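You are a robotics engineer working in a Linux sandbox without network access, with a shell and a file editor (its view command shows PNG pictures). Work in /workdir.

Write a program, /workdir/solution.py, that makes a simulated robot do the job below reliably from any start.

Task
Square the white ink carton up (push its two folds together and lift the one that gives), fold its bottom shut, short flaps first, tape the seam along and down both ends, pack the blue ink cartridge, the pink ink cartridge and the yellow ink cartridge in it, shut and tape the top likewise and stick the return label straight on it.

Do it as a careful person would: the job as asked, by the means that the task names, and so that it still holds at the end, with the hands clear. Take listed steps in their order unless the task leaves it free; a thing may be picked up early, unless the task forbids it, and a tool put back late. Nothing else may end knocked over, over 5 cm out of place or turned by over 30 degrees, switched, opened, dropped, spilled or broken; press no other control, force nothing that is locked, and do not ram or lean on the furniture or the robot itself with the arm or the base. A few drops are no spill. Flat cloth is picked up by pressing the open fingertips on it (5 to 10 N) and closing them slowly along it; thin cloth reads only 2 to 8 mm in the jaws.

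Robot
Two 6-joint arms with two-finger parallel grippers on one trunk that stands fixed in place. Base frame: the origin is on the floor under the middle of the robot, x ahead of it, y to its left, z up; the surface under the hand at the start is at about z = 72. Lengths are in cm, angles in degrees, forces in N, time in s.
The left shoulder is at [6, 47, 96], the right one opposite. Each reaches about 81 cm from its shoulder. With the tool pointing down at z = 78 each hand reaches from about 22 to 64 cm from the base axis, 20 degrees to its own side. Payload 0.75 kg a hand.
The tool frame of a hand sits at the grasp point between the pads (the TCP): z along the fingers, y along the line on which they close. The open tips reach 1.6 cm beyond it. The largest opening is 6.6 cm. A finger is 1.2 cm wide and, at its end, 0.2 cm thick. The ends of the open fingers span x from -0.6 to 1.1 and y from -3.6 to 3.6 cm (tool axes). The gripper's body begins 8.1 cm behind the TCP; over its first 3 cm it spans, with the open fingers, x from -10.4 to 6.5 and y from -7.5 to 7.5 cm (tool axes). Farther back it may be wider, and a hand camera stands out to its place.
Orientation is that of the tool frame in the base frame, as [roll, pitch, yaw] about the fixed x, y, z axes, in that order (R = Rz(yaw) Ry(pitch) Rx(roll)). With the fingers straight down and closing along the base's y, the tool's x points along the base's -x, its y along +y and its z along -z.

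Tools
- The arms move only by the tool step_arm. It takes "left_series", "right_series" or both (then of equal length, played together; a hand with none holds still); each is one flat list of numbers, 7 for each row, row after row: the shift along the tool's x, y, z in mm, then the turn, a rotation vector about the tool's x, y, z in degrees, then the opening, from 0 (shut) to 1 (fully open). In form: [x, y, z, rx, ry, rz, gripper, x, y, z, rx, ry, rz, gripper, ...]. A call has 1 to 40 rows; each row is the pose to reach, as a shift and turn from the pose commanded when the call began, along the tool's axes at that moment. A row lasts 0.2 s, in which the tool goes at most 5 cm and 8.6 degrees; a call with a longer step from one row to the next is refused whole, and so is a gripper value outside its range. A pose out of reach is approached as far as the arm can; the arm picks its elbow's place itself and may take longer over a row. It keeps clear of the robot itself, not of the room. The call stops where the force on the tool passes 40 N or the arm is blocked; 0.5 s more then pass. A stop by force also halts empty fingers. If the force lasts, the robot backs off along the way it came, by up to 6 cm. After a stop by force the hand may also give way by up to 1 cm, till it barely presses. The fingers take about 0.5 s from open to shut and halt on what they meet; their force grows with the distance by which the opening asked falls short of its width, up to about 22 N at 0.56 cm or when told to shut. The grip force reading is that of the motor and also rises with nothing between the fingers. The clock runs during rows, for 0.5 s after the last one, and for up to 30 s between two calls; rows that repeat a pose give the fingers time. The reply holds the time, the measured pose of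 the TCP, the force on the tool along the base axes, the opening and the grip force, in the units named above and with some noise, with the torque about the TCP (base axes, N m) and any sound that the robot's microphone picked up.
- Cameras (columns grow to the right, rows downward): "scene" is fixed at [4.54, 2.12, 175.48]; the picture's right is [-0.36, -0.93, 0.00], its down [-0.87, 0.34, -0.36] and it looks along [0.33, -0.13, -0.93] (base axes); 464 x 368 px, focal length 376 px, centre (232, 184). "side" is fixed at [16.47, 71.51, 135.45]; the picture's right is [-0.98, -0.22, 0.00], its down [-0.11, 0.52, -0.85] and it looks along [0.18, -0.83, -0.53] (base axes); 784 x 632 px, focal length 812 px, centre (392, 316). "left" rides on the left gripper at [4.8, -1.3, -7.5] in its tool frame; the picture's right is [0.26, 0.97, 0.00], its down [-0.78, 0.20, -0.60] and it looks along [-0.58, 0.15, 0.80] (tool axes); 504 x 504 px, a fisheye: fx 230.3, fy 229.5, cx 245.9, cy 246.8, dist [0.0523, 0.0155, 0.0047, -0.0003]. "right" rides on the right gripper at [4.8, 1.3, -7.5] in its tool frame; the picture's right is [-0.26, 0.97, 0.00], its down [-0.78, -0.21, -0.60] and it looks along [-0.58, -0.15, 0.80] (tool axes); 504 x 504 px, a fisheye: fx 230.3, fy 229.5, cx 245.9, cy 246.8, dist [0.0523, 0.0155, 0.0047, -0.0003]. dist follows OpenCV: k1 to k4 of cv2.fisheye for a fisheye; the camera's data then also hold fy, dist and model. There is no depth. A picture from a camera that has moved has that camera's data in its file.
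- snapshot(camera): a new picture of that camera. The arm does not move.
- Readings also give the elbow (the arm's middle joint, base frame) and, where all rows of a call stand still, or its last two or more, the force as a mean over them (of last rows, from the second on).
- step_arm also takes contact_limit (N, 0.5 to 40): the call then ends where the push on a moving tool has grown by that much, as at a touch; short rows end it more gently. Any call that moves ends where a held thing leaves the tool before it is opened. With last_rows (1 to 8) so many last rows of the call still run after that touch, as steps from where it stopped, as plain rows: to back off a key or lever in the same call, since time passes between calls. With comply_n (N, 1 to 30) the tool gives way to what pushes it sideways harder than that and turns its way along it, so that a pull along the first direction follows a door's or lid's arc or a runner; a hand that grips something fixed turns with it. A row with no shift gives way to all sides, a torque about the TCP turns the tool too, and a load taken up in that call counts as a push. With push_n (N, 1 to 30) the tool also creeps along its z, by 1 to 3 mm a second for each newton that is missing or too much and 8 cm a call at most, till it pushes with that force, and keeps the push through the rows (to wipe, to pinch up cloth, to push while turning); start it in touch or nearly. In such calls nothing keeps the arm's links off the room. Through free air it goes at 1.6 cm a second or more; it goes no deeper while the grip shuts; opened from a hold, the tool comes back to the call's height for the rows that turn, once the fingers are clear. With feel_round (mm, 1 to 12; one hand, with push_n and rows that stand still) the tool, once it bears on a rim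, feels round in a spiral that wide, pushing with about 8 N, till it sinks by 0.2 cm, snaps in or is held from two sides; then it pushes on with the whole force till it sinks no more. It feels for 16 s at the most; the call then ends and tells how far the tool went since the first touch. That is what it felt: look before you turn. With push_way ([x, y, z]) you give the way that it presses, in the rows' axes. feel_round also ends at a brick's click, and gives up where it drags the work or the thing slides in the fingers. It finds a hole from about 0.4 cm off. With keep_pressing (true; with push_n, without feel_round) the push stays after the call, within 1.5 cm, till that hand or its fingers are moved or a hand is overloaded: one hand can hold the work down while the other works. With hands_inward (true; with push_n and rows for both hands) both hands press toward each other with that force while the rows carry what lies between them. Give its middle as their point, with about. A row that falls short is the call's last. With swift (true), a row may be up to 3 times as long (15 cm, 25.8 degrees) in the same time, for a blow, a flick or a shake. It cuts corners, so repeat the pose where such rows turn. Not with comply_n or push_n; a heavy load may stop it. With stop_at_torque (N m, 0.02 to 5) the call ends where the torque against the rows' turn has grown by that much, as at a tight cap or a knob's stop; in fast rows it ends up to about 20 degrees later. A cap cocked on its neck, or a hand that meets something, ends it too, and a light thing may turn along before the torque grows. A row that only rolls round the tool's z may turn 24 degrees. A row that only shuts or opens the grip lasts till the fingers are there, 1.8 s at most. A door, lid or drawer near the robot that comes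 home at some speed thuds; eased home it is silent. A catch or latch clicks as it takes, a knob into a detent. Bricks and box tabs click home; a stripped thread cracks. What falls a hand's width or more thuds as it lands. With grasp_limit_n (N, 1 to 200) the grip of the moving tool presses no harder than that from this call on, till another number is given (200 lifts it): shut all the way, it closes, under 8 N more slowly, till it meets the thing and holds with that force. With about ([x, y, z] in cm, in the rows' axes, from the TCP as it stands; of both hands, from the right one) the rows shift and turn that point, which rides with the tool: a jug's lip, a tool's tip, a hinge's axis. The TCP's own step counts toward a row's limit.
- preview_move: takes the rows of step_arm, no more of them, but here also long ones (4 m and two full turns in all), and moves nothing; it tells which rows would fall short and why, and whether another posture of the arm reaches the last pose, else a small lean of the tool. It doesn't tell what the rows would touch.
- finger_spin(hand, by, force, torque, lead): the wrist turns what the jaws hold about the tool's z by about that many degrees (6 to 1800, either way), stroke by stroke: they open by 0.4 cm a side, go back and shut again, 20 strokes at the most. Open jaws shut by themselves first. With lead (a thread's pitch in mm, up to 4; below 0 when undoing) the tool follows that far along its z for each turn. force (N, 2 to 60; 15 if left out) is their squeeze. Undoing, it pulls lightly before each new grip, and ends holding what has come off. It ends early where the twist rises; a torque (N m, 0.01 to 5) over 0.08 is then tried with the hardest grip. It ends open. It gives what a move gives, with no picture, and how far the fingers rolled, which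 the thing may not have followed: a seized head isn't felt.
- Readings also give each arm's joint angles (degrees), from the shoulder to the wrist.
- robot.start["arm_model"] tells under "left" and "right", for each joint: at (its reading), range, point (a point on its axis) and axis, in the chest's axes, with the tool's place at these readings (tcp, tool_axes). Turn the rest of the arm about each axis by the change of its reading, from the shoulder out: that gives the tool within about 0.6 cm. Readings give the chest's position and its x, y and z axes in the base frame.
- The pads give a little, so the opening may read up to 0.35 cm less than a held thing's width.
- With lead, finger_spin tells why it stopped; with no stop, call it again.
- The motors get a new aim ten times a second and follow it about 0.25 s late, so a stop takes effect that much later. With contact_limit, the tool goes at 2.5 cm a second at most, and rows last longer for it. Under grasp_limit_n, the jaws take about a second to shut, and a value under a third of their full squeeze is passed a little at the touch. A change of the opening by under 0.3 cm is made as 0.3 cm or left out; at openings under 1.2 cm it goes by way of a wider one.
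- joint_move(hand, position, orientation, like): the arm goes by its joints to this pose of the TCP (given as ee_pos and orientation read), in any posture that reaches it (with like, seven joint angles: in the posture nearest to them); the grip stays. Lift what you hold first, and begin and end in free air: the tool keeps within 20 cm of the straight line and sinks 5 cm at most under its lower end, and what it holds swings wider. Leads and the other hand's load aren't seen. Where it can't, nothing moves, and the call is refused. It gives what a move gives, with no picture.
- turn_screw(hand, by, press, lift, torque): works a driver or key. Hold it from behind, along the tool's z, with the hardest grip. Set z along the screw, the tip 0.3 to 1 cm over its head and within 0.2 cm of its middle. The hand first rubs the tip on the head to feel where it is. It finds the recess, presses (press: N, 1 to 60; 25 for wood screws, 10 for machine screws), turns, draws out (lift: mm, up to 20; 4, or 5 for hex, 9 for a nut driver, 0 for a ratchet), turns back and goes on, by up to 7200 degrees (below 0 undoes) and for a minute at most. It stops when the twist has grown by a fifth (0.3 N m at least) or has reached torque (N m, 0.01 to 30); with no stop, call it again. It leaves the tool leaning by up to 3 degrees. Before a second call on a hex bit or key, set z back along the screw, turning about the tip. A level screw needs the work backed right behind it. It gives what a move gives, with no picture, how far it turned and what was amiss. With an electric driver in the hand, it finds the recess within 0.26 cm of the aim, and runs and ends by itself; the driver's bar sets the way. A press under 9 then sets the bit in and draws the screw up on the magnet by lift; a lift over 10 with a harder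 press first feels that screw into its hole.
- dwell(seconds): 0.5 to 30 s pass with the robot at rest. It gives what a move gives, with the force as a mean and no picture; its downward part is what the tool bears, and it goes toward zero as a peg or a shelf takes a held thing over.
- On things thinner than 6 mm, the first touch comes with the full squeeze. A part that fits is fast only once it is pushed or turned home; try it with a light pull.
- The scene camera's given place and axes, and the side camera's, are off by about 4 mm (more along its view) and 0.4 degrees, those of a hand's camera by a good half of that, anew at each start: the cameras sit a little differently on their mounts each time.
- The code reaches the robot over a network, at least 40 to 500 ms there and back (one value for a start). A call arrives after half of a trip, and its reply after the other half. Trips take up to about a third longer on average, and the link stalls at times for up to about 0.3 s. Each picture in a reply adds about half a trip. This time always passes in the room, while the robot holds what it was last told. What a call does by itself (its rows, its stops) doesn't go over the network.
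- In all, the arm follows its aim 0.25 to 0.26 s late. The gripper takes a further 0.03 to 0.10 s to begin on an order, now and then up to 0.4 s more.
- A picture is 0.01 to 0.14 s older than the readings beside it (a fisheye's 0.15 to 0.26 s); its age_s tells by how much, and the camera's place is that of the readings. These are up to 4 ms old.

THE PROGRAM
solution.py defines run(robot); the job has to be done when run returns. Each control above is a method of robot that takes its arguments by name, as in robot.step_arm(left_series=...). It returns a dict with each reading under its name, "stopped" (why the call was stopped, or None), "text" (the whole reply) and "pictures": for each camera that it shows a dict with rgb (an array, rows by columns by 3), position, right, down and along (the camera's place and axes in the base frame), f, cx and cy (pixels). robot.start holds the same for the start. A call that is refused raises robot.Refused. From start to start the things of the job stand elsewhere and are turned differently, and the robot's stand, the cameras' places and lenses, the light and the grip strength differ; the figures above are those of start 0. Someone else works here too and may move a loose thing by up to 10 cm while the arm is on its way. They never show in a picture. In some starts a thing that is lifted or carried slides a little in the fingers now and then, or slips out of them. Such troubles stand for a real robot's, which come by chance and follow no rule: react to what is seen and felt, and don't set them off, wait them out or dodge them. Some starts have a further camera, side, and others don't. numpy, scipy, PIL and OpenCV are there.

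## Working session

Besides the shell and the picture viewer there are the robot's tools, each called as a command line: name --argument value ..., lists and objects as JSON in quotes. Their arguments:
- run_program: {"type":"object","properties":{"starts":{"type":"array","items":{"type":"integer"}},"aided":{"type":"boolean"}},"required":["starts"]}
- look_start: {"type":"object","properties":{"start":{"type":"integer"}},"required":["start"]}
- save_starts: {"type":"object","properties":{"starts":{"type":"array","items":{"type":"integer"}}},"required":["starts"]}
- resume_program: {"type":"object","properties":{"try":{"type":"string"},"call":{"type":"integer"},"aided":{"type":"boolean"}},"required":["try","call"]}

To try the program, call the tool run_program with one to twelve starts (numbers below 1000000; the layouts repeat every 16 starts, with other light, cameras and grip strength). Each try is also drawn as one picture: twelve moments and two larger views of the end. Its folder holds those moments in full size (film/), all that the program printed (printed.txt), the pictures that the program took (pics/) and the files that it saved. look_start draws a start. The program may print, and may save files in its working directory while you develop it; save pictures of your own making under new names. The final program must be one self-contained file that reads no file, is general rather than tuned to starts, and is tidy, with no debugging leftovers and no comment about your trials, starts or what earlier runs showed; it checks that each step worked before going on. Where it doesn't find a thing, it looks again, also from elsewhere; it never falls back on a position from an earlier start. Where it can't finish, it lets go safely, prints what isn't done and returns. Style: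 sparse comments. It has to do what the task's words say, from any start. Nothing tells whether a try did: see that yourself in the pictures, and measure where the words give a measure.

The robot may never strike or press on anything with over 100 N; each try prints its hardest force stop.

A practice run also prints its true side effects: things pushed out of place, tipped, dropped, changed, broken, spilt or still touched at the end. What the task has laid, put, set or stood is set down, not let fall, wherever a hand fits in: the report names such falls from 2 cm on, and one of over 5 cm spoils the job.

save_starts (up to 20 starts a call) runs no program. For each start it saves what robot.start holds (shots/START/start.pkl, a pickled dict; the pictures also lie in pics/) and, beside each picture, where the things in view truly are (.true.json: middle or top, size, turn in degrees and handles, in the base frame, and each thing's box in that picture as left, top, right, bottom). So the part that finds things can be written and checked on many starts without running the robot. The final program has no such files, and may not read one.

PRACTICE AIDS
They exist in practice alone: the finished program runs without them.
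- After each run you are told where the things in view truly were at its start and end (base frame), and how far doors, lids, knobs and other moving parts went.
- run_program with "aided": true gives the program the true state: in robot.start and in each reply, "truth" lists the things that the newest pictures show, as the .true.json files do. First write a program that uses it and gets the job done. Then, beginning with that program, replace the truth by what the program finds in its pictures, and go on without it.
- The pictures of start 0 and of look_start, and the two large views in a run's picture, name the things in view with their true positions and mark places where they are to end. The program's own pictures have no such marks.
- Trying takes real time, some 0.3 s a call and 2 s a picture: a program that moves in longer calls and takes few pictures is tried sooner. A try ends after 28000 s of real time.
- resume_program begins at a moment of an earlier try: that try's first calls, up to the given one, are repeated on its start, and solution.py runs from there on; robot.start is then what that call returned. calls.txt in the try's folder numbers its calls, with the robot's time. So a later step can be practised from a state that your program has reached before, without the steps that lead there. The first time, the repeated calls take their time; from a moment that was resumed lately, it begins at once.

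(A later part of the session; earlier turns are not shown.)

```bash
cd /workdir; cat dev/rig.py
```

```text
NOTHING = np.zeros((0, 3))
SOFTNESS = np.array([0.33, 0.29, 0.16, 0.8, 0.5, 3])
FOLDED = 147


class Failed(Exception):
    pass


    """A step is to be begun anew."""


def toward(azimuth, tilt, roll=0):
    """Fingers leaning from straight down toward an azimuth; at roll 0 the housing is on top."""
    return rot(Z, azimuth) @ rot(Y, -tilt) @ np.diag([-1., 1, -1]) @ rot(Z, roll)


def tip_pose(p, R, point=TIP):
    return pose(np.asarray(p, float) - R @ point, R)


def strain(hand, paths, near):
    """How badly an arm follows each of some paths of poses, and the joint angles to begin with."""
    Q, spare = postures(hand, paths)
    cost = (overrun(Q, 8) + 0.1 * overrun(Q, 30)).sum(-1).max(-1) / 3 + np.maximum(0, 25 - np.abs(Q[..., 4])).max(-1) / 15
    cost += (3 * np.maximum(0, 1.5 - spare) + 0.1 * np.maximum(0, 5 - spare)).max(-1)
    cost += np.maximum(0, Q[..., 2] - FOLDED).max(-1) / 2
    cost += 20 * (np.abs(np.diff(Q, axis=-2)) > 150).any((-1, -2)) + np.abs(Q[..., 0, :] - near).sum(-1) / 1000
    side = cost.argmin(0)
    return cost.min(0), np.where(side[..., None], Q[1, ..., 0, :], Q[0, ..., 0, :])


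def best_joints(hand, path, near):
    """Joint angles for the first of some poses, in the posture that serves them all."""
    path = path if isinstance(path, list) else [path]
    cost, q = strain(hand, np.array([blend(A, B, s) for A, B in zip(path, path[1:]) for s in (0, 0.25, 0.5, 0.75)] + path[-1:]), near)
    if cost > 28:
        raise Again(f'the {hand} hand does not reach there')
    return q


def choose(rig, options, make, boxes, opening=0, spared=4, dislike=None, margin=1.5, cargo=None):
    """The option whose paths of poses suit the arms best and leave the hands most room, and what it costs."""
    options = list(options)
    made = [make(*option) for option in options]
    paths = {hand: np.array([path[hand] for path in made]) for hand in made[0]}
    cost = sum(strain(hand, P, rig.arms[hand].aim)[0] for hand, P in paths.items())
    cost = cost + [dislike(*option) if dislike else 0 for option in options]
    skin = hull(opening, spared) if cargo is None else np.vstack([hull(opening, spared), cargo])
    best, least = 0, math.inf
    for batch in np.array_split(np.argsort(cost), math.ceil(len(cost) / 30)):
        if cost[batch[0]] >= least:
            break
        total = cost[batch]
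        for P in paths.values():
            points = skin @ P[batch, :, :3, :3].swapaxes(-1, -2) + P[batch, :, None, :3, 3]
            room = np.array([clearance(points, box).min(-1) for box in boxes])
            total = total + np.maximum(0, margin - room).max(0) + 3 * np.maximum(0, 0.4 - room).sum(0)
        if total.min() < least:
            best, least = batch[total.argmin()], total.min()
    explain(rig, make, options[best], least, made[best], boxes, skin)  #D
    return options[best], least


def flatten(rows):
    return [round(float(v), 4) for move, opening in rows for v in (*move[:3, 3] * 10, *rotvec(move[:3, :3]), opening)]


def overrun(q, margin=0):
    return np.maximum(0, np.maximum(LIMITS[:, 0] + margin - q, q - LIMITS[:, 1] + margin))


class Arm:
    def __init__(self, hand):
        self.hand = hand
        self.offset, self.bias = np.zeros(6), np.zeros(6)
        self.mount = np.eye(4)
        self.grip = 1.
        self.point, self.push = TIP, np.zeros(3)
        self.load_at, self.load = TIP, 0.
        self.cargo = NOTHING

    def read(self, reply):
        get = lambda key: reply[f'{self.hand}_{key}']
        self.reading = pose(get('ee_pos'), Rotation.from_euler('xyz', get('orientation'), degrees=True).as_matrix())
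        self.angles = np.delete(get('joint angles'), 2) * MIRROR[self.hand]
        self.opening, self.force = get('opening'), np.array(get('force'))

    def restart(self, push=0 * Z):
        """Guesses the commanded pose, after the robot has changed it by itself."""
        self.sent, self.aim, self.push, self.adrift = self.command(self.q, 0, push), self.q, push, True

    @property
    def q(self):
        return self.angles + self.offset

    @property
    def at(self):
        return chain(self.hand, self.q)[0] @ inverse(chain(self.hand, self.angles)[0]) @ self.reading

    @property
    def goal(self):
        return chain(self.hand, self.aim)[0]

    @property
    def tip(self):
        return apply(self.at, TIP)

    @property
    def lag(self):
        return apply(self.goal, TIP) - self.tip

    def boxes(self):
        tool, points, _ = chain(self.hand, self.q)
        links = [span([-4, -4, -3], [4, 4, 33], pose(a, aim(b - a, Y))) for a, b in zip(points[1:3], points[2:4])]
        return hand_boxes(tool) + links

    def command(self, q, sense, push):
        """The pose to ask for, so that the joints get to q against friction, droop, load and push."""
        T, points, axes = chain(self.hand, q)
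        moments = np.cross(apply(T, self.point) - points, push) + np.cross(apply(T, self.load_at) - points, self.load * Z)
        give = SOFTNESS * (moments * axes).sum(1) / 100
        lever = np.linalg.norm((apply(T, [0, 0, -8]) - SHOULDER[self.hand])[:2]) / 30
        friction = np.array([0.15, 0.15 + 0.55 * lever, 0.39, 0.18, 0.25, 0.18])
        droop = np.array([-0.1, 0.85 - 0.8 * lever, -0.1, 0, 0, 0])
        return chain(self.hand, q - self.offset + self.bias + droop + give + sense * friction)[0]


class Rig:
    def __init__(self, robot):
        self.robot = robot
        self.arms = {hand: Arm(hand) for hand in HANDS}
        self.left, self.right = self.arms.values()
        self.scene_fix = np.eye(4)
        self.things, self.doubted, self.slipped, self.home = {}, {}, set(), None
        self.held, self.width, self.way_back = None, 0, None
        self.sounds, self.count = [], collections.Counter()
        self.read(robot.start)
        for arm in self.arms.values():
            arm.sent, arm.aim, arm.adrift = arm.reading, arm.q, False

    def read(self, reply):
        self.reply = reply
        self.sounds += re.findall(r'heard:(.*)', reply['text'])
        for arm in self.arms.values():
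            arm.read(reply)
        return reply

    def plan(self, goals, speed, turn):
        """Joint rows through lists of goals: poses are reached in a line, joint angles by the joints."""
        rows = [{hand: self.arms[hand].aim for hand in goals}]
        for k in range(max(map(len, goals.values()))):
            first = rows[-1]
            ends = {hand: path[min(k, len(path) - 1)] for hand, path in goals.items()}
            starts = {hand: chain(hand, q)[0] for hand, q in first.items()}
            done, stride = 0., 1.
            while done < 1 - 1e-9:
                stride = min(stride * 1.5, 1 - done)
                for _ in range(12):
                    row, load = {}, 0
                    for hand, end in ends.items():
                        last, s = rows[-1][hand], done + stride
                        if end.ndim == 1:
                            row[hand] = first[hand] + s * (end - first[hand])
                        else:
                            row[hand] = solve_joints(hand, blend(starts[hand], end, s), last)
                        shift, angle = gap(chain(hand, last)[0], chain(hand, row[hand])[0])
                        load = max(load, shift / speed, angle / turn, np.abs(row[hand] - last).max() / 13)
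                    if load <= 1:
                        break
                    stride *= max(0.3, 0.97 / load)
                done += stride
                rows.append(row)
        return rows

    def go(self, speed=2.5, turn=6., hold=2, grip=None, ease=False, push=None, options=None, **goals):
        """Moves one hand or both; tells whether all of the way was gone. With ease the jaws move in step with it."""
        rows = self.plan({hand: g if isinstance(g, list) else [g] for hand, g in goals.items()}, speed, turn)
        return self.follow(rows, hold, grip, ease, push, options)

    def follow(self, rows, hold=2, grip=None, ease=False, push=None, options=None):
        arms, moving = [self.arms[hand] for hand in rows[0]], len(rows) - 1
        changes = [(push or {}).get(arm.hand, arm.push) - arm.push for arm in arms]
        ramp = max(1, math.ceil(np.linalg.norm(changes, axis=1).max() / 4))
        rows += [rows[-1]] * (max(0, ramp - moving) + max(1, 2 * hold))
        senses, steps = np.zeros((len(arms), 6)), []
        for k, (last, row) in enumerate(zip(rows, rows[1:]), 1):
            senses = np.clip(senses + [(row[hand] - last[hand]) / 0.12 for hand in row], -1, 1) * (k < len(rows) - 1)
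            steps.append([])
            for arm, sense, change in zip(arms, senses, changes):
                force = arm.push + change * min(1, k / ramp)
                opening = np.interp(k if ease else moving, [0, moving], [arm.grip, (grip or {}).get(arm.hand, arm.grip)])
                steps[-1].append((arm.command(row[arm.hand], sense, force), row[arm.hand], force, opening))
        return self.play(arms, steps, options or {})

    def play(self, arms, steps, options):
        """Sends steps of pose, joints, push and opening; goes on after stops that only tell of jaws losing touch."""
        for _ in range(12):
            rows, last = [], [arm.sent for arm in arms]
            for step in steps:
                parts = 1 + int(np.max([np.divide(gap(T, end[0]), [4.8, 8.4]) for T, end in zip(last, step)]))
                rows += [[(blend(T, end[0], (i + 1) / parts), *end[1:]) for T, end in zip(last, step)] for i in range(parts)]
                last = [end[0] for end in step]
            series = {arm.hand + '_series': flatten((inverse(arm.sent) @ T, opening) for T, _, _, opening in column)
                      for arm, column in zip(arms, zip(*rows[:40]))}
            reply = self.read(self.robot.step_arm(**series, **options))
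            short = re.search(r'out of reach.*?row (\d+)', reply['text'])
            slipped = re.search(r'stopped in row (\d+).*held thing left', reply['text'])
            done = int((slipped or short)[1]) if slipped or short else min(40, len(rows))
            for arm, reached in zip(arms, rows[done - 1]):
                arm.sent, arm.aim, arm.push, arm.grip = reached
                if np.abs(arm.q - arm.aim).max() > 25:
                    arm.aim = solve_joints(arm.hand, arm.goal, arm.q)
            for arm in self.arms.values() if reply['stopped'] else ():
                arm.restart()
            if short or reply['stopped'] and not slipped:
                return False
            steps = rows[max(0, done - 2):] if slipped or reply['stopped'] else rows[done:]
            if not steps:
                return True
        return False

    def press(self, arm, goal, way, force, wait):
        """Waits some rows, then moves a hand by what it lacks to a pose, while the robot keeps up a push one way."""
        move = inverse(arm.at) @ goal
        count = 1 + int(gap(arm.at, goal)[0] / 0.6)
        rows = flatten((blend(np.eye(4), move, np.clip(k / count, 0, 1)), arm.grip) for k in range(1 - wait, count + 2))
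        self.read(self.robot.step_arm(**{arm.hand + '_series': rows}, push_n=force, push_way=(way @ arm.at[:3, :3]).tolist()))
        arm.restart((force + 2) * way)

    def swing(self, grip=None, speed=3.5, **goals):
        """Goes by the joints, round what is in the way, to joint angles, a pose or the first of some poses."""
        ends = {hand: g if np.shape(g) == (6,) else best_joints(hand, g, self.arms[hand].aim) for hand, g in goals.items()}
        for part in (1, 0.5, 0.3):
            self.travel(ends, grip, part * speed)
            for arm in map(self.arms.get, ends):
                if arm.adrift:
                    self.cross(arm, arm.aim)
            if max(np.abs(self.arms[hand].q - end).max() for hand, end in ends.items()) < 12:
                return
        raise Again('an arm did not get where it should')

    def travel(self, ends, grip, speed):
        paths = {}
        for hand, end in ends.items():
            other = self.arms[HANDS[hand == 'left']]
            boxes = self.room()
            for q in (other.aim, ends.get(other.hand, other.aim)):
                boxes += hand_boxes(chain(other.hand, q)[0])
            paths[hand] = route(self.arms[hand], end, boxes)
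        count = max(map(len, paths.values()))
        rows = self.plan({hand: path if len(path) == count else np.linspace(self.arms[hand].aim, path[0], count + 1)[1:] for hand, path in paths.items()}, speed, 7.5)
        straight = lambda row: [hand for hand in row if abs(row[hand][4]) < 12]
        runs = [list(run) for _, run in itertools.groupby(rows, key=lambda row: bool(straight(row)))]
        for run, after in zip(runs, [*runs[1:], rows[-1:]]):
            if straight(run[0]):
                for hand in {hand for row in run for hand in straight(row)}:
                    self.cross(self.arms[hand], after[0][hand])
            elif not self.follow([{hand: self.arms[hand].aim for hand in paths}, *run], grip=grip):
                return

    def cross(self, arm, q):
        """Leads an arm by its joints: that works near a straight wrist too, and leaves no doubt about the commanded pose."""
        T = arm.command(q, 0, arm.push)
        try:
            self.read(self.robot.joint_move(hand=arm.hand, position=T[:3, 3].tolist(), like=np.insert((q - arm.offset) * MIRROR[arm.hand], 2, 0).tolist(),
                                            orientation=Rotation.from_matrix(T[:3, :3]).as_euler('xyz', degrees=True).tolist()))
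            arm.sent, arm.aim, arm.adrift = T, q, False
        except self.robot.Refused:
            print('  !! refused')  #D
            self.go(**{arm.hand: q})

    def boxes(self, *but):
        return [thing.box() for name, thing in self.things.items() if name not in (*but, self.held)]

    def room(self, *but):
        return FURNITURE + self.boxes(*but)

    def wait(self, seconds):
        self.read(self.robot.dwell(seconds=seconds))

    def heard(self, sound):
        """How often a sound was heard since last asked."""
        count = sum(len(re.findall(r'\b' + sound, line)) for line in self.sounds)
        self.sounds = [line.replace(sound, '') for line in self.sounds]
        return count

    def jaws(self, wait=3, options=None, **openings):
        return self.go(hold=wait, grip=openings, options=options, **{hand: self.arms[hand].aim for hand in openings})

    def learn(self, *hands):
        """In free air: takes what the joints still lack as their bias."""
        for hand in hands:
            arm = self.arms[hand]
            if np.abs(arm.aim - arm.q).max() < 4:
                arm.bias, arm.aim = arm.bias + arm.aim - arm.q, arm.q

    def picture(self, camera):
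        return self.placed(camera, self.robot.snapshot(camera=camera)['pictures'][camera])

    def placed(self, name, picture):
        camera = Camera(picture)
        camera.name = name
        if name in HANDS:
            arm = self.arms[name]
            camera.angles = arm.angles
            camera.in_hand = inverse(chain(name, arm.angles)[0]) @ camera.T
            camera.T = chain(name, arm.q)[0] @ arm.mount @ camera.in_hand
        else:
            camera.T = camera.T @ self.scene_fix
        return camera


def hull(opening, spared=0):
    """Points on the surface of a hand, in its tool frame, save for so many cm of the fingertips."""
    points = [[0.35 + edge * (0.55 + 0.32 * back), side * (3.3 * opening + 0.2 + 0.38 * back), 1.6 - back]
              for back in np.arange(spared, 7.5, 1.2) for edge in (-1, 0, 1) for side in (-1, 1)]
    return np.vstack([points, *[box_points(box, 2.2) for box in HAND_PARTS]])


def clearance(points, box):
    frame, half = box
    outside = np.abs(apply(inverse(frame), points)) - half
    return (np.linalg.norm(np.maximum(outside, 0), axis=-1) + np.minimum(outside.max(-1), 0)).min(-1)


def span(low, high, frame=np.eye(4)):
    low, high = np.asarray(low, float), np.asarray(high, float)
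    return frame @ pose((low + high) / 2), (high - low) / 2


def box_points(box, step=4):
    frame, half = box
    grid = np.meshgrid(*[np.linspace(-h, h, 1 + math.ceil(2 * h / step)) for h in half])
    points = np.stack(grid, -1).reshape(-1, 3)
    return apply(frame, points[(np.abs(points) > half - 1e-6).any(1)])


FURNITURE = [span([-35, -70, 76.5], [15, 70, 83.5]), span([0, -150, 0], [150, 150, TABLE]), span([-35, -36, 83.5], [15, 36, 97])]
HAND_PARTS = [span([-2.7, -7.6, -10.2], [2, 7.6, -7.4]), span([-11, -2.2, -13.5], [-4, 2.2, -9]), span([4.3, -2.2, -10], [6.5, 2.2, -7]),
              span([-2, -2, -22], [2, 2, -12])]
HAND_BOXES = [span([-2, -4, -7], [2.5, 4, 1.6]), span([-11, -7.5, -14], [6.5, 7.5, -7]), span([-3, -3, -25], [3, 3, -14])]


def hand_boxes(T):
    return [(T @ frame, half) for frame, half in HAND_BOXES]


def bodies(hand, Q, points):
    """Where points of a hand, and its forearm, are at many sets of joint angles."""
    Q = np.atleast_2d(Q)
    turned = lambda axes, *angles: Rotation.from_euler(axes, np.column_stack(angles), degrees=True).as_matrix()
    elbow = SHOULDER[hand] + turned('ZY', Q[:, 0], Q[:, 1] + CRANK)[..., 2] * UPPER
    fore = turned('ZY', Q[:, 0], Q[:, 1] + Q[:, 2] - 90)
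    tool = fore @ turned('XYX', *Q[:, 3:].T) @ TOOL_AT_ZERO
    tcp = elbow + fore[..., 0] * FORE + tool[..., 2] * HAND
    sleeve = np.array([[x, y, z] for x in (12, 18, 24, 30) for y in (-2.5, 2.5) for z in (-2.5, 2.5)])
    return np.concatenate([points @ tool.transpose(0, 2, 1) + tcp[:, None], sleeve @ fore.transpose(0, 2, 1) + elbow[:, None]], 1)


def route(arm, end, boxes, margin=2.5):
    """Joint angles by way of which an arm gets to others with the most room."""
    start, points = arm.aim, np.vstack([hull(arm.grip)[::2], arm.cargo])
    room = lambda P: np.array([clearance(P, box) for box in boxes])
    rims = bodies(arm.hand, [start, end], points)
    at_rims = room(rims)

    def lack(path):
        Q = np.vstack([np.linspace(a, b, 2 + int(np.abs(b - a).max() / 5)) for a, b in zip([start, *path], path)])
        P = bodies(arm.hand, Q, points)
        away = np.linalg.norm(P[:, None] - rims, axis=-1).max(-1)
        needed = np.minimum(margin, (at_rims[:, None] - 0.3 + 0.1 * away).min(-1))
        return (needed - room(P)).max()

    random = np.random.default_rng(0)
    best, least = [end], lack([end])
    for reach in (8, 16, 28, 45):
        vias = start + (end - start) * random.uniform([0, 0.5], [0.5, 1], (50, 2))[..., None]
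        vias += reach * (random.normal(size=(50, 2, 6)) * [0.5, 0.4, 0.5, 0.3, 0.6, 0.3] + [0, -0.8, 0, 0, 0, 0])
        paths = [[*np.clip(via, LIMITS[:, 0] + 8, LIMITS[:, 1] - [8, 8, 178 - FOLDED, 8, 8, 8]), end] for via in vias]
        for path in sorted(paths, key=lambda path: np.abs(np.diff([start, *path], axis=0)).max(1).sum()):
            if least <= 0:
                return best
            if (found := lack(path)) < least:
                best, least = path, found
    print('  !! no route', arm.hand, least)  #D
    return best
```

```bash
cd /workdir; cat dev/things.py dev/find.py
```

```text
HALF, CARD, FLAP, LENGTH = np.array([11.15, 7.68]), 0.35, 7.5, 12.55
RIM = {'down': 17.4, 'up': 9.95}
WORKING, FOLDING, PACKING, CLEAR = np.array([[39.5, -10.5, 139], [40, -6.5, 128], [41, -3.3, 128], [49.5, 6, 0]])
SPOT = np.array([42., -9])
OTHER = {'left': 'right', 'right': 'left', 'short': 'long', 'long': 'short'}
FACING = {'left': np.eye(4), 'right': pose(R=rot(Z, 180))}
ORIENTATIONS = [(azimuth, tilt, roll) for azimuth in range(0, 360, 15) for tilt in (0, 13, 22, 31, 40, 50, 60)
                for roll in range(0, 360, 30) if tilt or not roll]
KINDS, WIDTH = ('short', 'long'), {'short': HALF[1], 'long': HALF[0]}
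CARTRIDGE, LABEL = np.array([1.5, 4.5, 2.6]), np.array([5.7, 3.8])
COLOURS = ('blue', 'pink', 'yellow')
CARTRIDGES = [colour + ' cartridge' for colour in COLOURS]


class Thing:
    """Something that stands or lies on the table, placed by x, y, yaw and perhaps further numbers."""
    height, spread, yaws, roam, marks, view = TABLE, [3, 3, 8], range(0, 360, 15), 45, 0, None

    def __init__(self, x, y, yaw):
        self.numbers, self.frame = np.array([x, y, yaw]), placed(x, y, self.height, yaw)

    def at(self, numbers):
        return type(self)(*numbers)

    def box(self):
        return self.frame @ self.body[0], self.body[1]

    def solids(self):
        return [corners(self.box())]

    def cover(self):
        return [self.box()]

    def seen(self, view):
        return view.pale

    def guesses(self):
        return [self.numbers]

    def found(self, rig, view, wide=False):
        """The thing as a view shows it, near this place or anywhere; None if it doesn't. One that has slipped from the hand may have toppled."""
        slipped = self.name in rig.slipped
        fits = filter(None, (way.fitted(rig, view, wide or slipped) for way in (self.ways() if slipped else [self])))
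        return max(fits, key=lambda fit: fit.area * (1.08 if fit.height == self.height else 1), default=None)

    def fitted(self, rig, view, wide):
        known = view.free(rig, [box for name in set(self.hiders) & set(rig.things) - {self.name, rig.held} for box in rig.things[name].cover()])
        starts = [[*x[:2], yaw, *x[3:]] for x in self.guesses() for yaw in (self.yaws if wide else x[2] + np.array([0, -10, 10]))]
        seen = closed(self.seen(view) * known, view.pixels(self.marks / 2))
        area, quality, x = view.locate(seen, known, lambda x: self.at(x).solids(), starts, self.spread, self.roam if wide else 12)
        thing = self.at(x)
        thing.view, thing.area = view, area
        thing.quality = rig.fitted = quality  #D
        return thing if quality > 0.5 else None


class Leaflet(Thing):
    name, yaws, roam, hiders = 'leaflet', range(-30, 31, 15), 22, ('carton',)
    body = span([0, -21.1, 0], [0.3, 21.1, 29.7], pose(R=rot(Y, 30)))


class Label(Thing):
    """The label on its feeder, x from its free end into the feeder."""
    name, height, yaws, marks, hiders = 'label', 79.5, range(-60, 61, 15), 2, ('leaflet', 'carton')
    body = span([-5.7, -6, -7.5], [8.6, 6, 0])

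    def at(self, numbers):
        return Label(*numbers[:2], wrap(numbers[2], 180))

    def solids(self):
        return [corners(span([*-LABEL, 0], [*LABEL, 0], self.frame))]

    def seen(self, view):
        return view.pale * ramp(view.bright, 0.55, 0.85)


class Gun(Thing):
    """The tape gun, on its side or tumbled onto its roll; its frame is in the roller, x away from the handle."""
    name, hiders = 'gun', ('leaflet', 'carton')
    body = span([-29.5, -1.2, -2.9], [1.2, 11.3, 2.9])

    def __init__(self, x, y, yaw, tumbled=False):
        self.tumbled, self.height = tumbled, TABLE + (14.7 if tumbled else 2.9)
        super().__init__(x, y, yaw)
        self.frame = self.frame @ pose(R=rot(Y, -21.3 * tumbled) @ rot(X, -90 * tumbled))

    def at(self, numbers):
        return Gun(*numbers, self.tumbled)

    def ways(self):
        return [Gun(*self.numbers, tumbled) for tumbled in (False, True)]

    def solids(self):
        return [apply(self.frame, part) for part in GUN_BLUE]

    def cover(self):
        return [span([-29.4, 2, -1.5], [-15, 8, 1.5], self.frame), span([-15.5, 1, -2.6], [-5.5, 11, 2.6], self.frame), span([-6, -1, -2.6], [1, 4, 2.6], self.frame)]

    def seen(self, view):
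        return view.tints['blue']


class Cartridge(Thing):
    yaws, marks, hiders = range(0, 180, 20), 0.8, ('leaflet', 'label', 'carton', 'gun', *CARTRIDGES)

    def __init__(self, colour, half, *numbers):
        self.colour, self.name, self.half, self.height, self.body = colour, colour + ' cartridge', half, TABLE + half[2], span(-half, half)
        super().__init__(*numbers)

    def at(self, numbers):
        return Cartridge(self.colour, self.half, *numbers)

    def ways(self):
        return [self, Cartridge(self.colour, self.half[::-1], *self.numbers)]

    def seen(self, view):
        own = view.tints[self.colour]
        rest = np.maximum(view.pale, ramp(-view.bright, -0.36, -0.26)) * (1 + own - sum(view.tints.values()))
        core = blur(own, 1) > 0.3
        both = np.maximum(own, rest * grown(core, view.pixels(6)))
        patches = cv2.connectedComponents(np.uint8(closed(both, 1) > 0.5))[1]
        return both * grown(np.isin(patches, patches[core]) & (patches > 0), 1)


class Flat(Thing):
    """The lying carton: its frame is under the middle of the wall that stays on the table, x along the folds."""
    name, spread, yaws, roam, hiders = 'carton', [3, 3, 8, 12], range(-45, 46, 9), 25, ('leaflet', 'label', 'gun', *CARTRIDGES)

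    def __init__(self, x, y, yaw, skew=2.):
        super().__init__(x, y, yaw)
        self.numbers, self.skew = np.array([x, y, yaw, skew]), abs(skew)

    def rise(self, skew=None):
        return np.array([0, -15 * cos(skew or self.skew), 0.35 + 15 * sin(skew or self.skew)])

    def box(self):
        return span([-LENGTH, self.rise()[1] - 11.2, 0], [LENGTH, 11.2, self.rise()[2] + CARD], self.frame)

    def solids(self):
        wall = corners(span([-LENGTH, -11.1, 0], [LENGTH, 11.1, CARD]))
        return [apply(self.frame, np.vstack([wall, wall + self.rise()]))]

    def guesses(self):
        return [[*self.numbers[:3], skew] for skew in (self.skew, 2, 35)]


class Carton(Thing):
    """The standing carton: its frame lies level with the short flaps' hinges, x toward the left hand's end."""
    name, yaws, hiders = 'carton', range(10, 190, 6), Flat.hiders

    def __init__(self, way, x, y, yaw, skew=90., *angles):
        self.way, self.middle, self.yaw, self.skew = way, np.array([x, y]), wrap(yaw - 100, 180) + 100, skew
        self.frame = placed(x, y, TABLE + RIM[way], self.yaw)
        self.bent = dict(zip(itertools.product(HANDS, KINDS), angles or [0] * 4))

    @property
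    def numbers(self):
        return np.array([*self.middle, self.yaw, self.skew, *self.bent.values()])

    @property
    def spread(self):
        return [3, 3, 8, 10 if self.way == 'down' else 3, *[0.05 if angle > 89 or abs(angle) < 1 else 12 for angle in self.bent.values()]]

    @property
    def marks(self):
        return 10 * (min(self.bent.values()) > 89)

    def at(self, numbers):
        return Carton(self.way, *numbers, *self.numbers[len(numbers):])

    def bend(self, **angles):
        self.bent.update({(hand, kind): angle for hand in HANDS for kind, angle in angles.items()})

    def hinge(self, hand, kind):
        """A flap's frame: x out of the carton, y along the hinge."""
        if kind == 'short':
            return self.frame @ FACING[hand] @ placed(HALF[0], 0, 0, self.skew - 90)
        side = -1 if self.yaw > 90 else 1
        return self.frame @ FACING[hand] @ placed(side * HALF[1] * cos(self.skew), side * HALF[1] * sin(self.skew), 0.4, side * 90)

    def flaps(self, *kinds):
        return [span([-CARD / 2, -WIDTH[kind], 0], [CARD / 2, WIDTH[kind], FLAP], self.hinge(hand, kind) @ pose(R=rot(Y, -angle)))
                for (hand, kind), angle in self.bent.items() if kind in kinds]

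    def walls(self):
        return [span([-CARD / 2, -WIDTH[kind], -RIM[self.way]], [CARD / 2, WIDTH[kind], 0], self.hinge(hand, kind)) for hand, kind in self.bent]

    def cover(self):
        return self.walls() + self.flaps(*KINDS)

    def solids(self):
        parts = [corners(box) for box in self.cover()]
        return parts + [np.vstack(parts[:4])] * (self.way == 'up')

    def box(self, flaps=True):
        out = 0.3 + flaps * FLAP * sin(-min(0, *self.bent.values()))
        above = flaps * (1 + FLAP * cos(min(90, *map(abs, self.bent.values()))))
        half = HALF * [1, sin(self.skew)] + [HALF[1] * abs(cos(self.skew)) + out, out]
        return span([*-half, -RIM[self.way]], [*half, above], self.frame)

    def beyond(self, hand, kind):
        """The other hand's half of the room."""
        return span([-40, -40, -20], [-WIDTH[OTHER[kind]] - 0.7, 40, 40], self.hinge(hand, kind))

    def guesses(self):
        return [self.numbers + np.eye(8)[3] * self.spread[3] * more for more in (0, -1, 1, -2, 2)]


LOOKOUTS = [np.array([waist, -8, 92, 0, 88, roll]) for waist, roll in ((20, 0), (45, 90), (0, -90))]


def views(rig):
    """Views of the table: with the arms out of the way, then from the hands."""
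    rig.swing(**PARKED)
    yield View(rig.picture('scene'))
    for angles in LOOKOUTS:
        rig.swing(**{hand: angles * MIRROR[hand] for hand in HANDS})
        yield from (View(rig.picture(hand)) for hand in HANDS)


def find(rig, *guesses):
    """Looks for a thing, which may be as any of the guesses has it, and notes where the others are now."""
    name = guesses[0].name
    rig.things[name] = guesses[0]
    for view in views(rig):
        for wide in (False, True):
            if fits := [thing for guess in guesses if (thing := guess.found(rig, view, wide))]:
                rig.things[name] = thing = max(fits, key=lambda thing: thing.area)
                for other in rig.things.values() if view.camera.name == 'scene' else ():
                    rig.things[other.name] = other is not thing and other.found(rig, view) or other
                report(rig, 'find', thing, guesses[0], wide)  #D
                return thing
            print('  !! not found', name, view.camera.name, wide, rig.fitted)  #D
    raise Failed(f'the {name} is not to be seen')


def apart(a, b):
    return np.linalg.norm(a.numbers[:2] - b.numbers[:2]) > 1.3 or abs(wrap(a.numbers[2] - b.numbers[2], 180)) > 8 or a.height != b.height


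def confirm(rig, thing, camera='scene'):
    """Makes sure that a thing was not moved while the hands were on their way."""
    doubted = rig.doubted.pop(thing.name, None)
    if not doubted or apart(doubted, thing):
        seen = thing.found(rig, View(rig.picture(camera)))
        report(rig, 'confirm', seen, thing, camera)  #D
        if not seen or apart(seen, thing):
            rig.doubted[thing.name], rig.things[thing.name] = thing, seen or thing
            raise Again(f'the {thing.name} has moved')


def approach(rig, thing, opening, camera='scene', **paths):
    rig.swing(**paths, grip={hand: opening for hand in paths})
    rig.learn(*paths)
    confirm(rig, thing, camera)


def first_guesses():
    return Leaflet(75, -8, 0), Flat(45, 0, 0), Label(50, 30, 0), Gun(60, -40, 0), *[Cartridge(colour, CARTRIDGE, 45, -25, 0) for colour in COLOURS]


def survey(rig):
    if not (calibrate(rig) or calibrate(rig)):
        raise Failed('the arms and cameras do not agree')
    view = next(views(rig))
    rig.table = see_table(view)
    for guess in first_guesses():
        rig.things[guess.name] = guess.found(rig, view, wide=True) or find(rig, guess)
        report(rig, 'survey', rig.things[guess.name], guess, '')  #D
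    rig.home = rig.things['gun']
    return True


def brush(pixels):
    return cv2.getStructuringElement(cv2.MORPH_ELLIPSE, (2 * pixels + 1,) * 2)


def grown(mask, pixels):
    return cv2.dilate(np.uint8(mask), brush(pixels)) > 0


def closed(image, pixels):
    return cv2.morphologyEx(np.float32(image), cv2.MORPH_CLOSE, brush(pixels))


def pixel_grid(camera):
    return np.dstack(np.indices(camera.rgb.shape[:2])[::-1])


def render(camera, solids, origin, size):
    """The joint silhouette of convex solids in a window of a picture."""
    fine = 4 if max(size) < 200 else 2
    mask = np.zeros(size[::-1] * fine, np.uint8)
    for solid in solids:
        pixels = (camera.project(solid) - origin + 0.5) * fine - 0.5
        cv2.fillConvexPoly(mask, cv2.convexHull(np.int32(pixels.clip(-9999, 9999) * 16)), 255, shift=4)
    return blur(cv2.resize(mask, size, interpolation=cv2.INTER_AREA).astype(np.float32) / 255, 0.6)


def search(camera, seen, known, solids, x, reach):
    """Slides a guess (x, y and further numbers) to where its silhouette best covers what is seen."""
    middle = np.vstack(solids(x)).mean(0)
    pixel = camera.project(middle)
    half = int(np.abs(camera.project(np.vstack(solids(x))) - pixel).max()) + 7
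    sigma = max(1.5, half / 20)
    shape = blur(render(camera, solids(x), pixel - half, np.full(2, 2 * half + 1)), sigma)
    slid = lambda image, kernel: cv2.filter2D(image, -1, kernel, borderType=cv2.BORDER_CONSTANT)
    near = render(camera, [disc(*middle[:2], reach, middle[2])], 0, np.array(seen.shape[::-1])) > 0.5
    _, score, _, best = cv2.minMaxLoc(2 * slid(blur(seen * known, sigma), shape) - slid(known, shape**2), np.uint8(near))
    return score, x + np.r_[(camera.on_plane(best, middle) - middle)[:2], 0 * x[2:]]


def settle(camera, seen, known, solids, start, spread):
    """Adjusts the numbers that place some solids till these cover what is seen; gives the area explained and its share."""
    x = start
    for sigma in (3, 1.5, 0.7):
        pixels = camera.project(np.vstack(solids(x)))
        low, high = np.int32(np.clip([pixels.min(0) - 3 * sigma - 6, pixels.max(0) + 3 * sigma + 6], 0, seen.shape[::-1]))
        if min(high - low) < 8:
            return 0, 0, x
        window, stride = np.s_[low[1]:high[1], low[0]:high[0]], math.ceil(sigma)
        shape = lambda x: render(camera, solids(x), low, high - low)
        errors = lambda x: np.r_[stride * blur((shape(x) - seen[window]) * known[window], sigma)[::stride, ::stride].ravel(), (x - start) / spread]
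        travel = [np.abs(camera.project(np.vstack(solids(x + step))) - pixels).max() for step in np.diag(spread)]
        steps, error = np.diag(spread * sigma / np.maximum(travel, sigma)), errors(x)
        for _ in range(8):
            slopes = np.column_stack([errors(x + step) - errors(x - step) for step in steps]) / 2
            move = np.linalg.lstsq(slopes, -error, rcond=None)[0]
            trials = [x + part * move @ steps for part in (0, 0.4, 1, 2)]
            last, (error, x) = error @ error, min(zip(map(errors, trials), trials), key=lambda pair: pair[0] @ pair[0])
            if error @ error > 0.998 * last:
                break
    covered = shape(x)
    explained = (known[window] * covered * (2 * seen[window] - covered)).sum()
    return explained, explained / ((known[window] * covered**2).sum() + 0.05 * covered.sum() + 1), x


def from_above(camera):
    """A fisheye's picture as that of a plain camera which looks straight down."""
    plain = Camera({'position': camera.T[:3, 3], 'right': -Y, 'down': -X, 'along': -Z, 'f': 110, 'cx': 220, 'cy': 220, 'rgb': np.zeros((440, 440))})
    places = plain.on_plane(pixel_grid(plain), TABLE * Z)
    plain.name, plain.rgb = camera.name, camera.sample(places, blur(camera.rgb, 0.8))
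    return plain, plain.rays(pixel_grid(plain)) @ camera.T[:3, 2] > cos(59)


WOOD = np.array([0.77, 0.58, 0.29])


class View:
    """A picture's pixels, sorted by colour; the table's wood tells what white is."""

    def __init__(self, camera):
        self.camera, self.valid = (camera, True) if camera.dist is None else from_above(camera)
        rgb, self.rays = self.camera.rgb, self.camera.rays(pixel_grid(self.camera))
        white = np.median(camera.rgb[is_wood(camera.rgb)], 0) / WOOD
        r, g, b = cv2.split(blur(np.float32(rgb / np.where(rgb > 250, rgb.clip(1), white)), 0.5))
        hue, warmth = np.degrees(np.arctan2(3**0.5 * (g - b), 2 * r - g - b)), (r - b) / (r + b + 0.06) / 0.43
        self.bright = np.maximum(r, g).clip(b)
        strong = ramp((self.bright - np.minimum(r, g).clip(None, b)) / (self.bright + 0.1), 0.2, 0.4)
        near = lambda angle, width: strong * ramp(width - np.abs(wrap(hue - angle)), -3, 3)
        burnt = (rgb[..., 0] > 240) & (warmth < 1.1)
        self.tints = {'blue': np.maximum(near(205, 40), ramp(-warmth, 0.12, 0.35)), 'pink': near(335, 27),
                      'yellow': near(65 - 12 * (warmth - 1).clip(0), 21) * ~burnt}
        sheen = ~grown(~((r > 0.9) & (np.abs(warmth - 0.5) < 0.2)), self.pixels(1))
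        glare = grown(sheen, self.pixels(6)) & ~grown(closed((r > 0.85) & (warmth > 0.15), 1) < 0.5, 1)
        self.pale = (1 - ramp(warmth, 0.2, 0.8)) * ~grown(glare, 1)

    def pixels(self, length):
        return round(length * self.camera.focal[0] / (self.camera.T[2, 3] - TABLE - 4))

    def past(self, boxes, margin=0.):
        """The pixels that look past some boxes."""
        clear = np.ones(self.pale.shape, bool)
        for frame, half in boxes:
            origin, rays = apply(inverse(frame), self.camera.T[:3, 3]), self.rays @ frame[:3, :3] + 1e-9
            a, b = (-half - margin - origin) / rays, (half + margin - origin) / rays
            clear &= np.minimum(a, b).max(-1).clip(0) >= np.maximum(a, b).min(-1)
        return clear

    def free(self, rig, boxes):
        """The pixels in which the table, or a thing on it, is hidden neither by some boxes nor by an arm."""
        arms = [box for arm in rig.arms.values() for box in arm.boxes()]
        hidden = grown(~self.past(arms, 1.5) & (self.pale > 0.4) & (self.bright < 0.6), 2)
        return self.valid & ~self.past([rig.table]) & self.past(boxes, 0.5) & ~hidden

    def locate(self, seen, known, solids, starts, spread, reach):
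        """The best fit from some starts; that from the first is kept if it does about as well."""
        evidence, starts = (self.camera, np.float32(seen), np.float32(known), solids), np.array(starts, float)
        ranked = sorted((search(*evidence, x, reach) for x in starts), key=lambda pair: -pair[0])
        fits = [settle(*evidence, x, np.array(spread, float)) for x in (starts[0], *[x for _, x in ranked[:3]])]
        return max(fits, key=lambda fit: fit[0] * (1.04 if fit is fits[0] else 1))


def see_table(view):
    bare = ~grown((view.pale > 0.05) | (view.bright < 0.5), 2)
    places = view.camera.on_plane(pixel_grid(view.camera)[bare], TABLE * Z)
    low, high = np.percentile(places[places[:, 0] > 15], [0.2, 99.8], 0)
    return span(low - 0.01 * Z, high)
```

```bash
cd /workdir; cat dev/dbg.py | cut -c1-220; cat dev/env.py | cut -c1-220; cat /tmp/m1.py; cat dev/e60.py
```

```text
import pickle, builtins, os, time
T0 = time.time()
np.set_printoptions(precision=2, suppress=True, linewidth=200)
_out = open('out.txt', 'w')
def print(*a, **k):
    builtins.print(*a, **k, file=_out, flush=True)
_Rig = Rig
class Rig(_Rig):
    calls = -1
    ignore = ()
    has_side = False
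    quiet = False
    last_truth = {}
    def read(self, r):
        self.calls += 1
        with open('replies.txt', 'a') as f: f.write('#%d\n' % self.calls + r['text'] + '\n\n')
        extra = [l[:170] for l in r['text'].split('\n') if l and not re.match(r'(left|right)_|chest|stops so far|time_s|(left|right) joints allow|picture|heard: (rip|snap)', l)]
        if extra and self.calls: print('  !!', self.calls, extra)
        return super().read(r)
    def plan(self, goals, speed, turn):
        rows = super().plan(goals, speed, turn)
        for h in goals:
            Q = np.array([r[h] for r in rows])
            if overrun(Q).any(): print('  !! limits', h, Q.min(0), Q.max(0))
            P = np.array([apply(chain(h, q)[0], hull(self.arms[h].grip)) for q in Q])
            boxes = {'platform': (pose([-10, 0, 80]), np.array([25, 70, 3.5]))}
            c = clearance(P, boxes['platform'])
            if c.min() < 0.3: print('  !! near platform', h, '%.1f' % c.min())
        return rows
    def snap(self, cam, tag):
        r = self.robot.snapshot(camera=cam)
        p = r['pictures'][cam]
        self.calls += 1
        self.last_truth = r
        pickle.dump(dict(cam=self.placed(cam, p).__dict__, pic=p, at={h: a.at for h, a in self.arms.items()}, q={h: a.q for h, a in self.arms.items()}, truth=r.get('truth')), open(f'{tag}_{cam}.pkl', 'wb'))
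        cv2.imwrite(f'{tag}_{cam}.png', p['rgb'][..., ::-1])
        return r
    def picture(self, cam):
        return self.placed(cam, self.snap(cam, 'p%03d' % (self.calls + 1))['pictures'][cam])
    def save(self, tag):
        more = {k: v for k, v in self.__dict__.items() if k not in ('robot', 'arms', 'left', 'right', 'reply', 'last_truth', 'things', 'home', 'doubted')}
        pack = lambda t: t and (type(t).__name__, {k: v for k, v in t.__dict__.items() if k != 'view'})
        pickle.dump(dict(arms={h: dict(a.__dict__) for h, a in self.arms.items()}, more=more, things={n: pack(t) for n, t in self.things.items()},
                         home=pack(self.home), doubted=None), open(f'ck_{self.calls}.pkl', 'wb'))
        print('ck', tag, self.calls, 't', round(self.reply['time_s']), 'real', round(time.time() - T0))
    def load(self, path):
        d = pickle.load(open('/workdir/runs/' + path, 'rb'))
        for h, a in self.arms.items():
            for k in set(d['arms'][h]) - {'reading', 'angles', 'opening', 'force'}: setattr(a, k, d['arms'][h][k])
        self.__dict__.update(d['more'])
        if self.held == 'gun': self.width = 2.2
        def unpack(p):
            if p:
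                t = object.__new__(globals()[p[0]]); t.__dict__.update(p[1]); return t
        self.things = {n: unpack(p) for n, p in d['things'].items()}
        self.home, self.doubted = unpack(d['home']), {}
        for t in self.things.values():
            if isinstance(t, Cartridge) and not hasattr(t, 'half'): t.__init__(t.colour, CARTRIDGE, *t.numbers)
        for t in (self.things['gun'], self.home):
            if not hasattr(t, 'tumbled'): t.__init__(*t.numbers)
        return self
SHORT = {'left wall': 'LW', 'right wall': 'RW', 'back wall': 'BW', 'left bottom flap': 'lb', 'right bottom flap': 'rb', 'front bottom flap': 'fb', 'back bottom flap': 'bb', 'left top flap': 'lt', 'right top flap': 'rt', 
def state(r):
    s = ''
    for t in sorted(r.get('truth') or [], key=lambda t: t['name']):
        n = t['name'].replace('white ink carton', '').strip()
        if n in SHORT and round(t['now']) and n not in ('back wall', 'right wall'): s += ' %s=%d' % (SHORT[n], round(t['now']))
        elif n == '': s += ' C=%s/%d/%d' % (t['centre'], t['yaw'], t['tilt'])
    return s
def rep(rig, tag, cam=None, hands=HANDS, frame=np.eye(4)):
    r = rig.reply
    for c in (cam or '').split(): r = rig.snap(c, tag)
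    f = lambda v, n=1: ','.join('%.*f' % (n, x) for x in v)
    print(tag, *['%s %s lag %s F %s |' % (h[0], f(apply(inverse(frame), rig.arms[h].tip)), f(rig.arms[h].lag @ frame[:3, :3]), f(rig.arms[h].force, 0)) for h in hands], state(r))
def thing(r, name):
    for t in r['truth']:
        if t['name'] == name: return t
def gun_in_tool(rig, r):
    t = thing(r, 'blue tape gun')
    c, h = apply(inverse(rig.right.at), [t['centre'], t['handles'][0]])
    side = np.sign(c[1] - h[1])
    d = c - h
    u = unit([d[0], 0, d[2]])
    v = side * Y
    R = np.column_stack([u, v, np.cross(u, v)])
    a = math.degrees(math.atan2(d @ v, d @ u) - math.atan2(1.75, 9.35))
    R = R @ rot(Z, a)
    return pose(c - R @ [-13.75, 5.1, 0], R)
def trace(rig, tag, cam='scene'):
    if rig.quiet: cam = ''
    cam = ' '.join(c for c in cam.split() if c != 'side' or rig.has_side)
    rep(rig, '%03d%s' % (rig.calls, tag.replace(' ', '')), cam)
def report(rig, what, thing, guess, how):
    if thing is None: return print('  !!', what, guess.name, 'not seen %.2f' % rig.fitted)
    print(what, 'q%.2f' % thing.quality, compare(rig.last_truth.get('truth'), thing), '| off', ','.join('%.1f' % v for v in thing.numbers[:3] - guess.numbers[:3]), how or '')
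def run_steps(rig, first=0, last=99):
    if not first: rig.has_side = 'side' in rig.robot.start['pictures']
    for k, (name, step, rounds) in enumerate(STEPS):
        if first <= k <= last:
            print('####', k, name)
            rig.step = k
            try: persist(rig, step, rounds)
            except Failed as why: return print('FAILED', why)
            rig.save('after %d' % k)
def seam_report(seam, goal, push):
    rig = seam.rig
    G = inverse(seam.frame) @ rig.right.at @ seam.hold
    f = lambda v, n=1: ','.join('%.*f' % (n, x) for x in v)
    print(' %d %s p%s at %s ang %.0f,%.0f,%.0f' % (rig.calls, f(goal), f(push[::2], 0), f(seam.at), math.degrees(math.atan2(-G[0, 0], -G[2, 0])), math.degrees(math.asin(G[1, 0])), math.degrees(math.asin(G[1, 1]))),
          'lag', f(seam.lag), 'fit', f(rig.fitted[[0, 2, 3]], 0), f(rig.fitted[4:6]), '%.2f' % rig.fitted[6], 'o%.2f F' % rig.right.opening, f(rig.right.force @ seam.frame[:3, :3], 0), *''.join(rig.sounds).replace(',', '
def peek(rig):
    """Pictures of both end walls."""
    carton = rig.things['carton']
    for hand in HANDS:
        F = carton.frame @ FACING[hand]
        def stages(d, az, tilt, roll):
            R = toward(az, tilt, roll)
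            return {hand: [F @ tip_pose([11 + d, 0, 9], R)]}
        look = lambda d, az, tilt, roll: 5 * (1 - toward(az, tilt, roll) @ [-0.58, 0, 0.8] @ unit([-d, 0, -18]))
        option, cost = choose(rig, itertools.product((9, 12), range(0, 360, 30), (0, 20, 40), range(0, 360, 30)), stages, rig.room(), 1, dislike=look)
        rig.swing(**stages(*option), grip={hand: 1})
        rig.snap(hand, '%03dpeek' % rig.calls)
        rig.swing(**PARKED)
import sys, glob, pickle, json, os, time
os.chdir('/workdir')
for _f in ('lib', 'rig', 'calib', 'see', 'find', 'things', 'explain'):
    if os.path.exists(f'dev/{_f}.py'): exec(open(f'dev/{_f}.py').read())
np.set_printoptions(precision=2, suppress=True, linewidth=200)
def loadpic(f):
    d = pickle.load(open(f, 'rb'))
    c = Camera(d['pic']); c.__dict__.update(d['cam'])
    return c, d
def thing(d, name):
    return next((t for t in d['truth'] or [] if t['name'] == name), None)
def true_hold(d):
    t = thing(d, 'blue tape gun')
    if not t: return None
    c, h = apply(inverse(d['at']['right']), [t['centre'], t['handles'][0]])
    v = np.sign(c[1] - h[1]) * Y
    d = c - h
    u = unit([d[0], 0, d[2]])
    R = np.column_stack([u, v, np.cross(u, v)])
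    R = R @ rot(Z, math.degrees(math.atan2(d @ v, d @ u) - math.atan2(1.75, 9.35)))
    return pose(c - R @ [-14.15, 5.05, 0], R)
def ring(c, r, w, n=24):
    return np.array([[c[0] + r * cos(a), c[1] + r * sin(a), w] for a in np.linspace(0, 360, n, endpoint=False)])
def dots(im, cam, P, col=(0, 0, 255), s=1):
    for p in cam.project(P): cv2.circle(im, (int((p[0] + .5) * s * 8 - 4), int((p[1] + .5) * s * 8 - 4)), 8, col, -1, cv2.LINE_AA, 3)
def edges(box, n=20):
    F, h = box
    P = []
    for a in range(3):
        for s in itertools.product((-1, 1), repeat=2):
            for t in np.linspace(-1, 1, n): P.append(np.insert(np.array(s, float), a, t) * h)
    return apply(F, P)
def sheet(ims, cols, out='/tmp/a.png'):
    ims = list(ims) + [ims[0] * 0] * (-len(ims) % cols)
    cv2.imwrite(out, np.vstack([np.hstack(ims[i:i + cols]) for i in range(0, len(ims), cols)]))
class Fake:
    def __init__(s, q):
        s.arms = {h: Arm(h) for h in HANDS}
        for h, a in s.arms.items(): a.angles = np.array(q[h]); a.aim = a.angles
        s.things = {}; s.held = None; s.slipped = set()
def shot(n):
    st = pickle.load(open(f'shots/{n}/start.pkl', 'rb'))
    T = {}
    for f in glob.glob(f'shots/{n}/pics/000_*.true.json'):
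        for t in json.load(open(f))['things']: T[t['name']] = t
    return Camera(st['pictures']['scene']), dict(truth=list(T.values()), q={h: np.delete(st[h + '_joint angles'], 2) * MIRROR[h] for h in HANDS})
def outlines(im, cam, solids, col=(0, 0, 255), s=1):
    for p in solids: cv2.polylines(im, [cv2.convexHull(np.int32(((cam.project(p) + .5) * s - .5) * 8))], True, col, 1, cv2.LINE_AA, 3)
exec(open('dev/job.py').read()); exec(open('dev/truth.py').read())
def offline(path, q=None):
    d = pickle.load(open('/workdir/runs/' + path, 'rb'))
    rig = object.__new__(Rig)
    rig.arms = {h: Arm(h) for h in HANDS}; rig.left, rig.right = rig.arms.values()
    for h, a in rig.arms.items(): a.adrift = False; a.__dict__.update(d['arms'][h])
    rig.slipped = set(); rig.__dict__.update(d['more'])
    def unpack(p):
        if p:
            t = object.__new__(globals()[p[0]]); t.__dict__.update(p[1]); return t
    rig.things = {n: unpack(p) for n, p in d['things'].items()}
    rig.home, rig.doubted = unpack(d['home']), {}
    for t in rig.things.values():
        if isinstance(t, Cartridge) and not hasattr(t, 'half'): t.__init__(t.colour, CARTRIDGE, *t.numbers)
    for t in (rig.things['gun'], rig.home):
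        if not hasattr(t, 'tumbled'): t.__init__(*t.numbers)
    return rig
class Stop(Exception): pass
def dry(rig, step, *a):
    """Runs a step's planning only."""
    def stop(*a, **k): raise Stop
    rig.swing = stop
    try: step(rig, *a)
    except Stop: pass
def perfect(rig, hold=None):
    """Lets the arms follow at once and the looks agree, for planning whole steps."""
    def follow(rows, hold=2, grip=None, ease=False, push=None, options=None):
        for h, q in rows[-1].items():
            a = rig.arms[h]
            Q = np.array([r[h] for r in rows])
            if overrun(Q).any(): print('  !! limits', h, Q.min(0), Q.max(0))
            a.aim, a.angles = q, q - a.offset
            a.reading = chain(h, a.angles)[0]
            a.grip = (grip or {}).get(h, a.grip)
        rig.rows += len(rows) + 2 * hold
        return True
    def cross(arm, q):
        print('  cross', arm.hand); follow([{arm.hand: q}])
    def press(arm, goal, way, force, still):
        follow([{arm.hand: solve_joints(arm.hand, goal, arm.q)}])
    rig.press = press
    rig.follow, rig.cross, rig.wait, rig.save, rig.rows = follow, cross, lambda s: None, lambda t: None, 0
    g = globals()
    g['confirm'] = g['trace'] = g['check_hold'] = g['seam_report'] = lambda *a, **k: None
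    follow([dict(PARKED)])
    return rig
exec(open('/workdir/dev/env.py').read())
def state(s, n, run='091'):
    cks = sorted(int(f.split('_')[-1][:-4]) for f in glob.glob(f'runs/{run}_start{s}/ck_*.pkl'))
    rig = offline(f'{run}_start{s}/ck_{max(c for c in cks if c <= n)}.pkl')
    cam, d = loadpic(f'runs/{run}_start{s}/p{n:03d}_scene.pkl')
    for h, a in rig.arms.items(): a.angles = d['q'][h] - a.offset
    return rig, cam, d
if __name__ == '__main__':
    ims = []
    for s, n in ((71, 185), (71, 297), (70, 482), (70, 484)):
        rig, cam, d = state(s, n); v = View(cam); c = rig.things['carton']
        known = v.free(rig, [b for name in set(c.hiders) & set(rig.things) for b in rig.things[name].cover()])
        im = np.uint8(np.dstack([v.pale * 255, v.pale * 255 * known, v.pale * 255 * known + 70 * ~known]))
        im = cv2.resize(im, None, fx=1.5, fy=1.5)
        f = c.found(rig, v)
        outlines(im, cam, f.solids(), (0, 200, 0), 1.5); outlines(im, cam, rig.things['leaflet'].solids(), (0, 255, 255), 1.5)
        print(s, n, rig.things['leaflet'].numbers, f.numbers, thing(d, 'carton leaflet'))
        ims.append(im)
    sheet(ims, 2)
def run(robot):
    rig = Rig(robot).load('085_start3/ck_283.pkl')
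    rig.slipped = {'gun'}
    rig.count['strips', 'down'] = 1
    STEPS[3] = (*STEPS[3][:2], 5)
    run_steps(rig, 3, 3)
```

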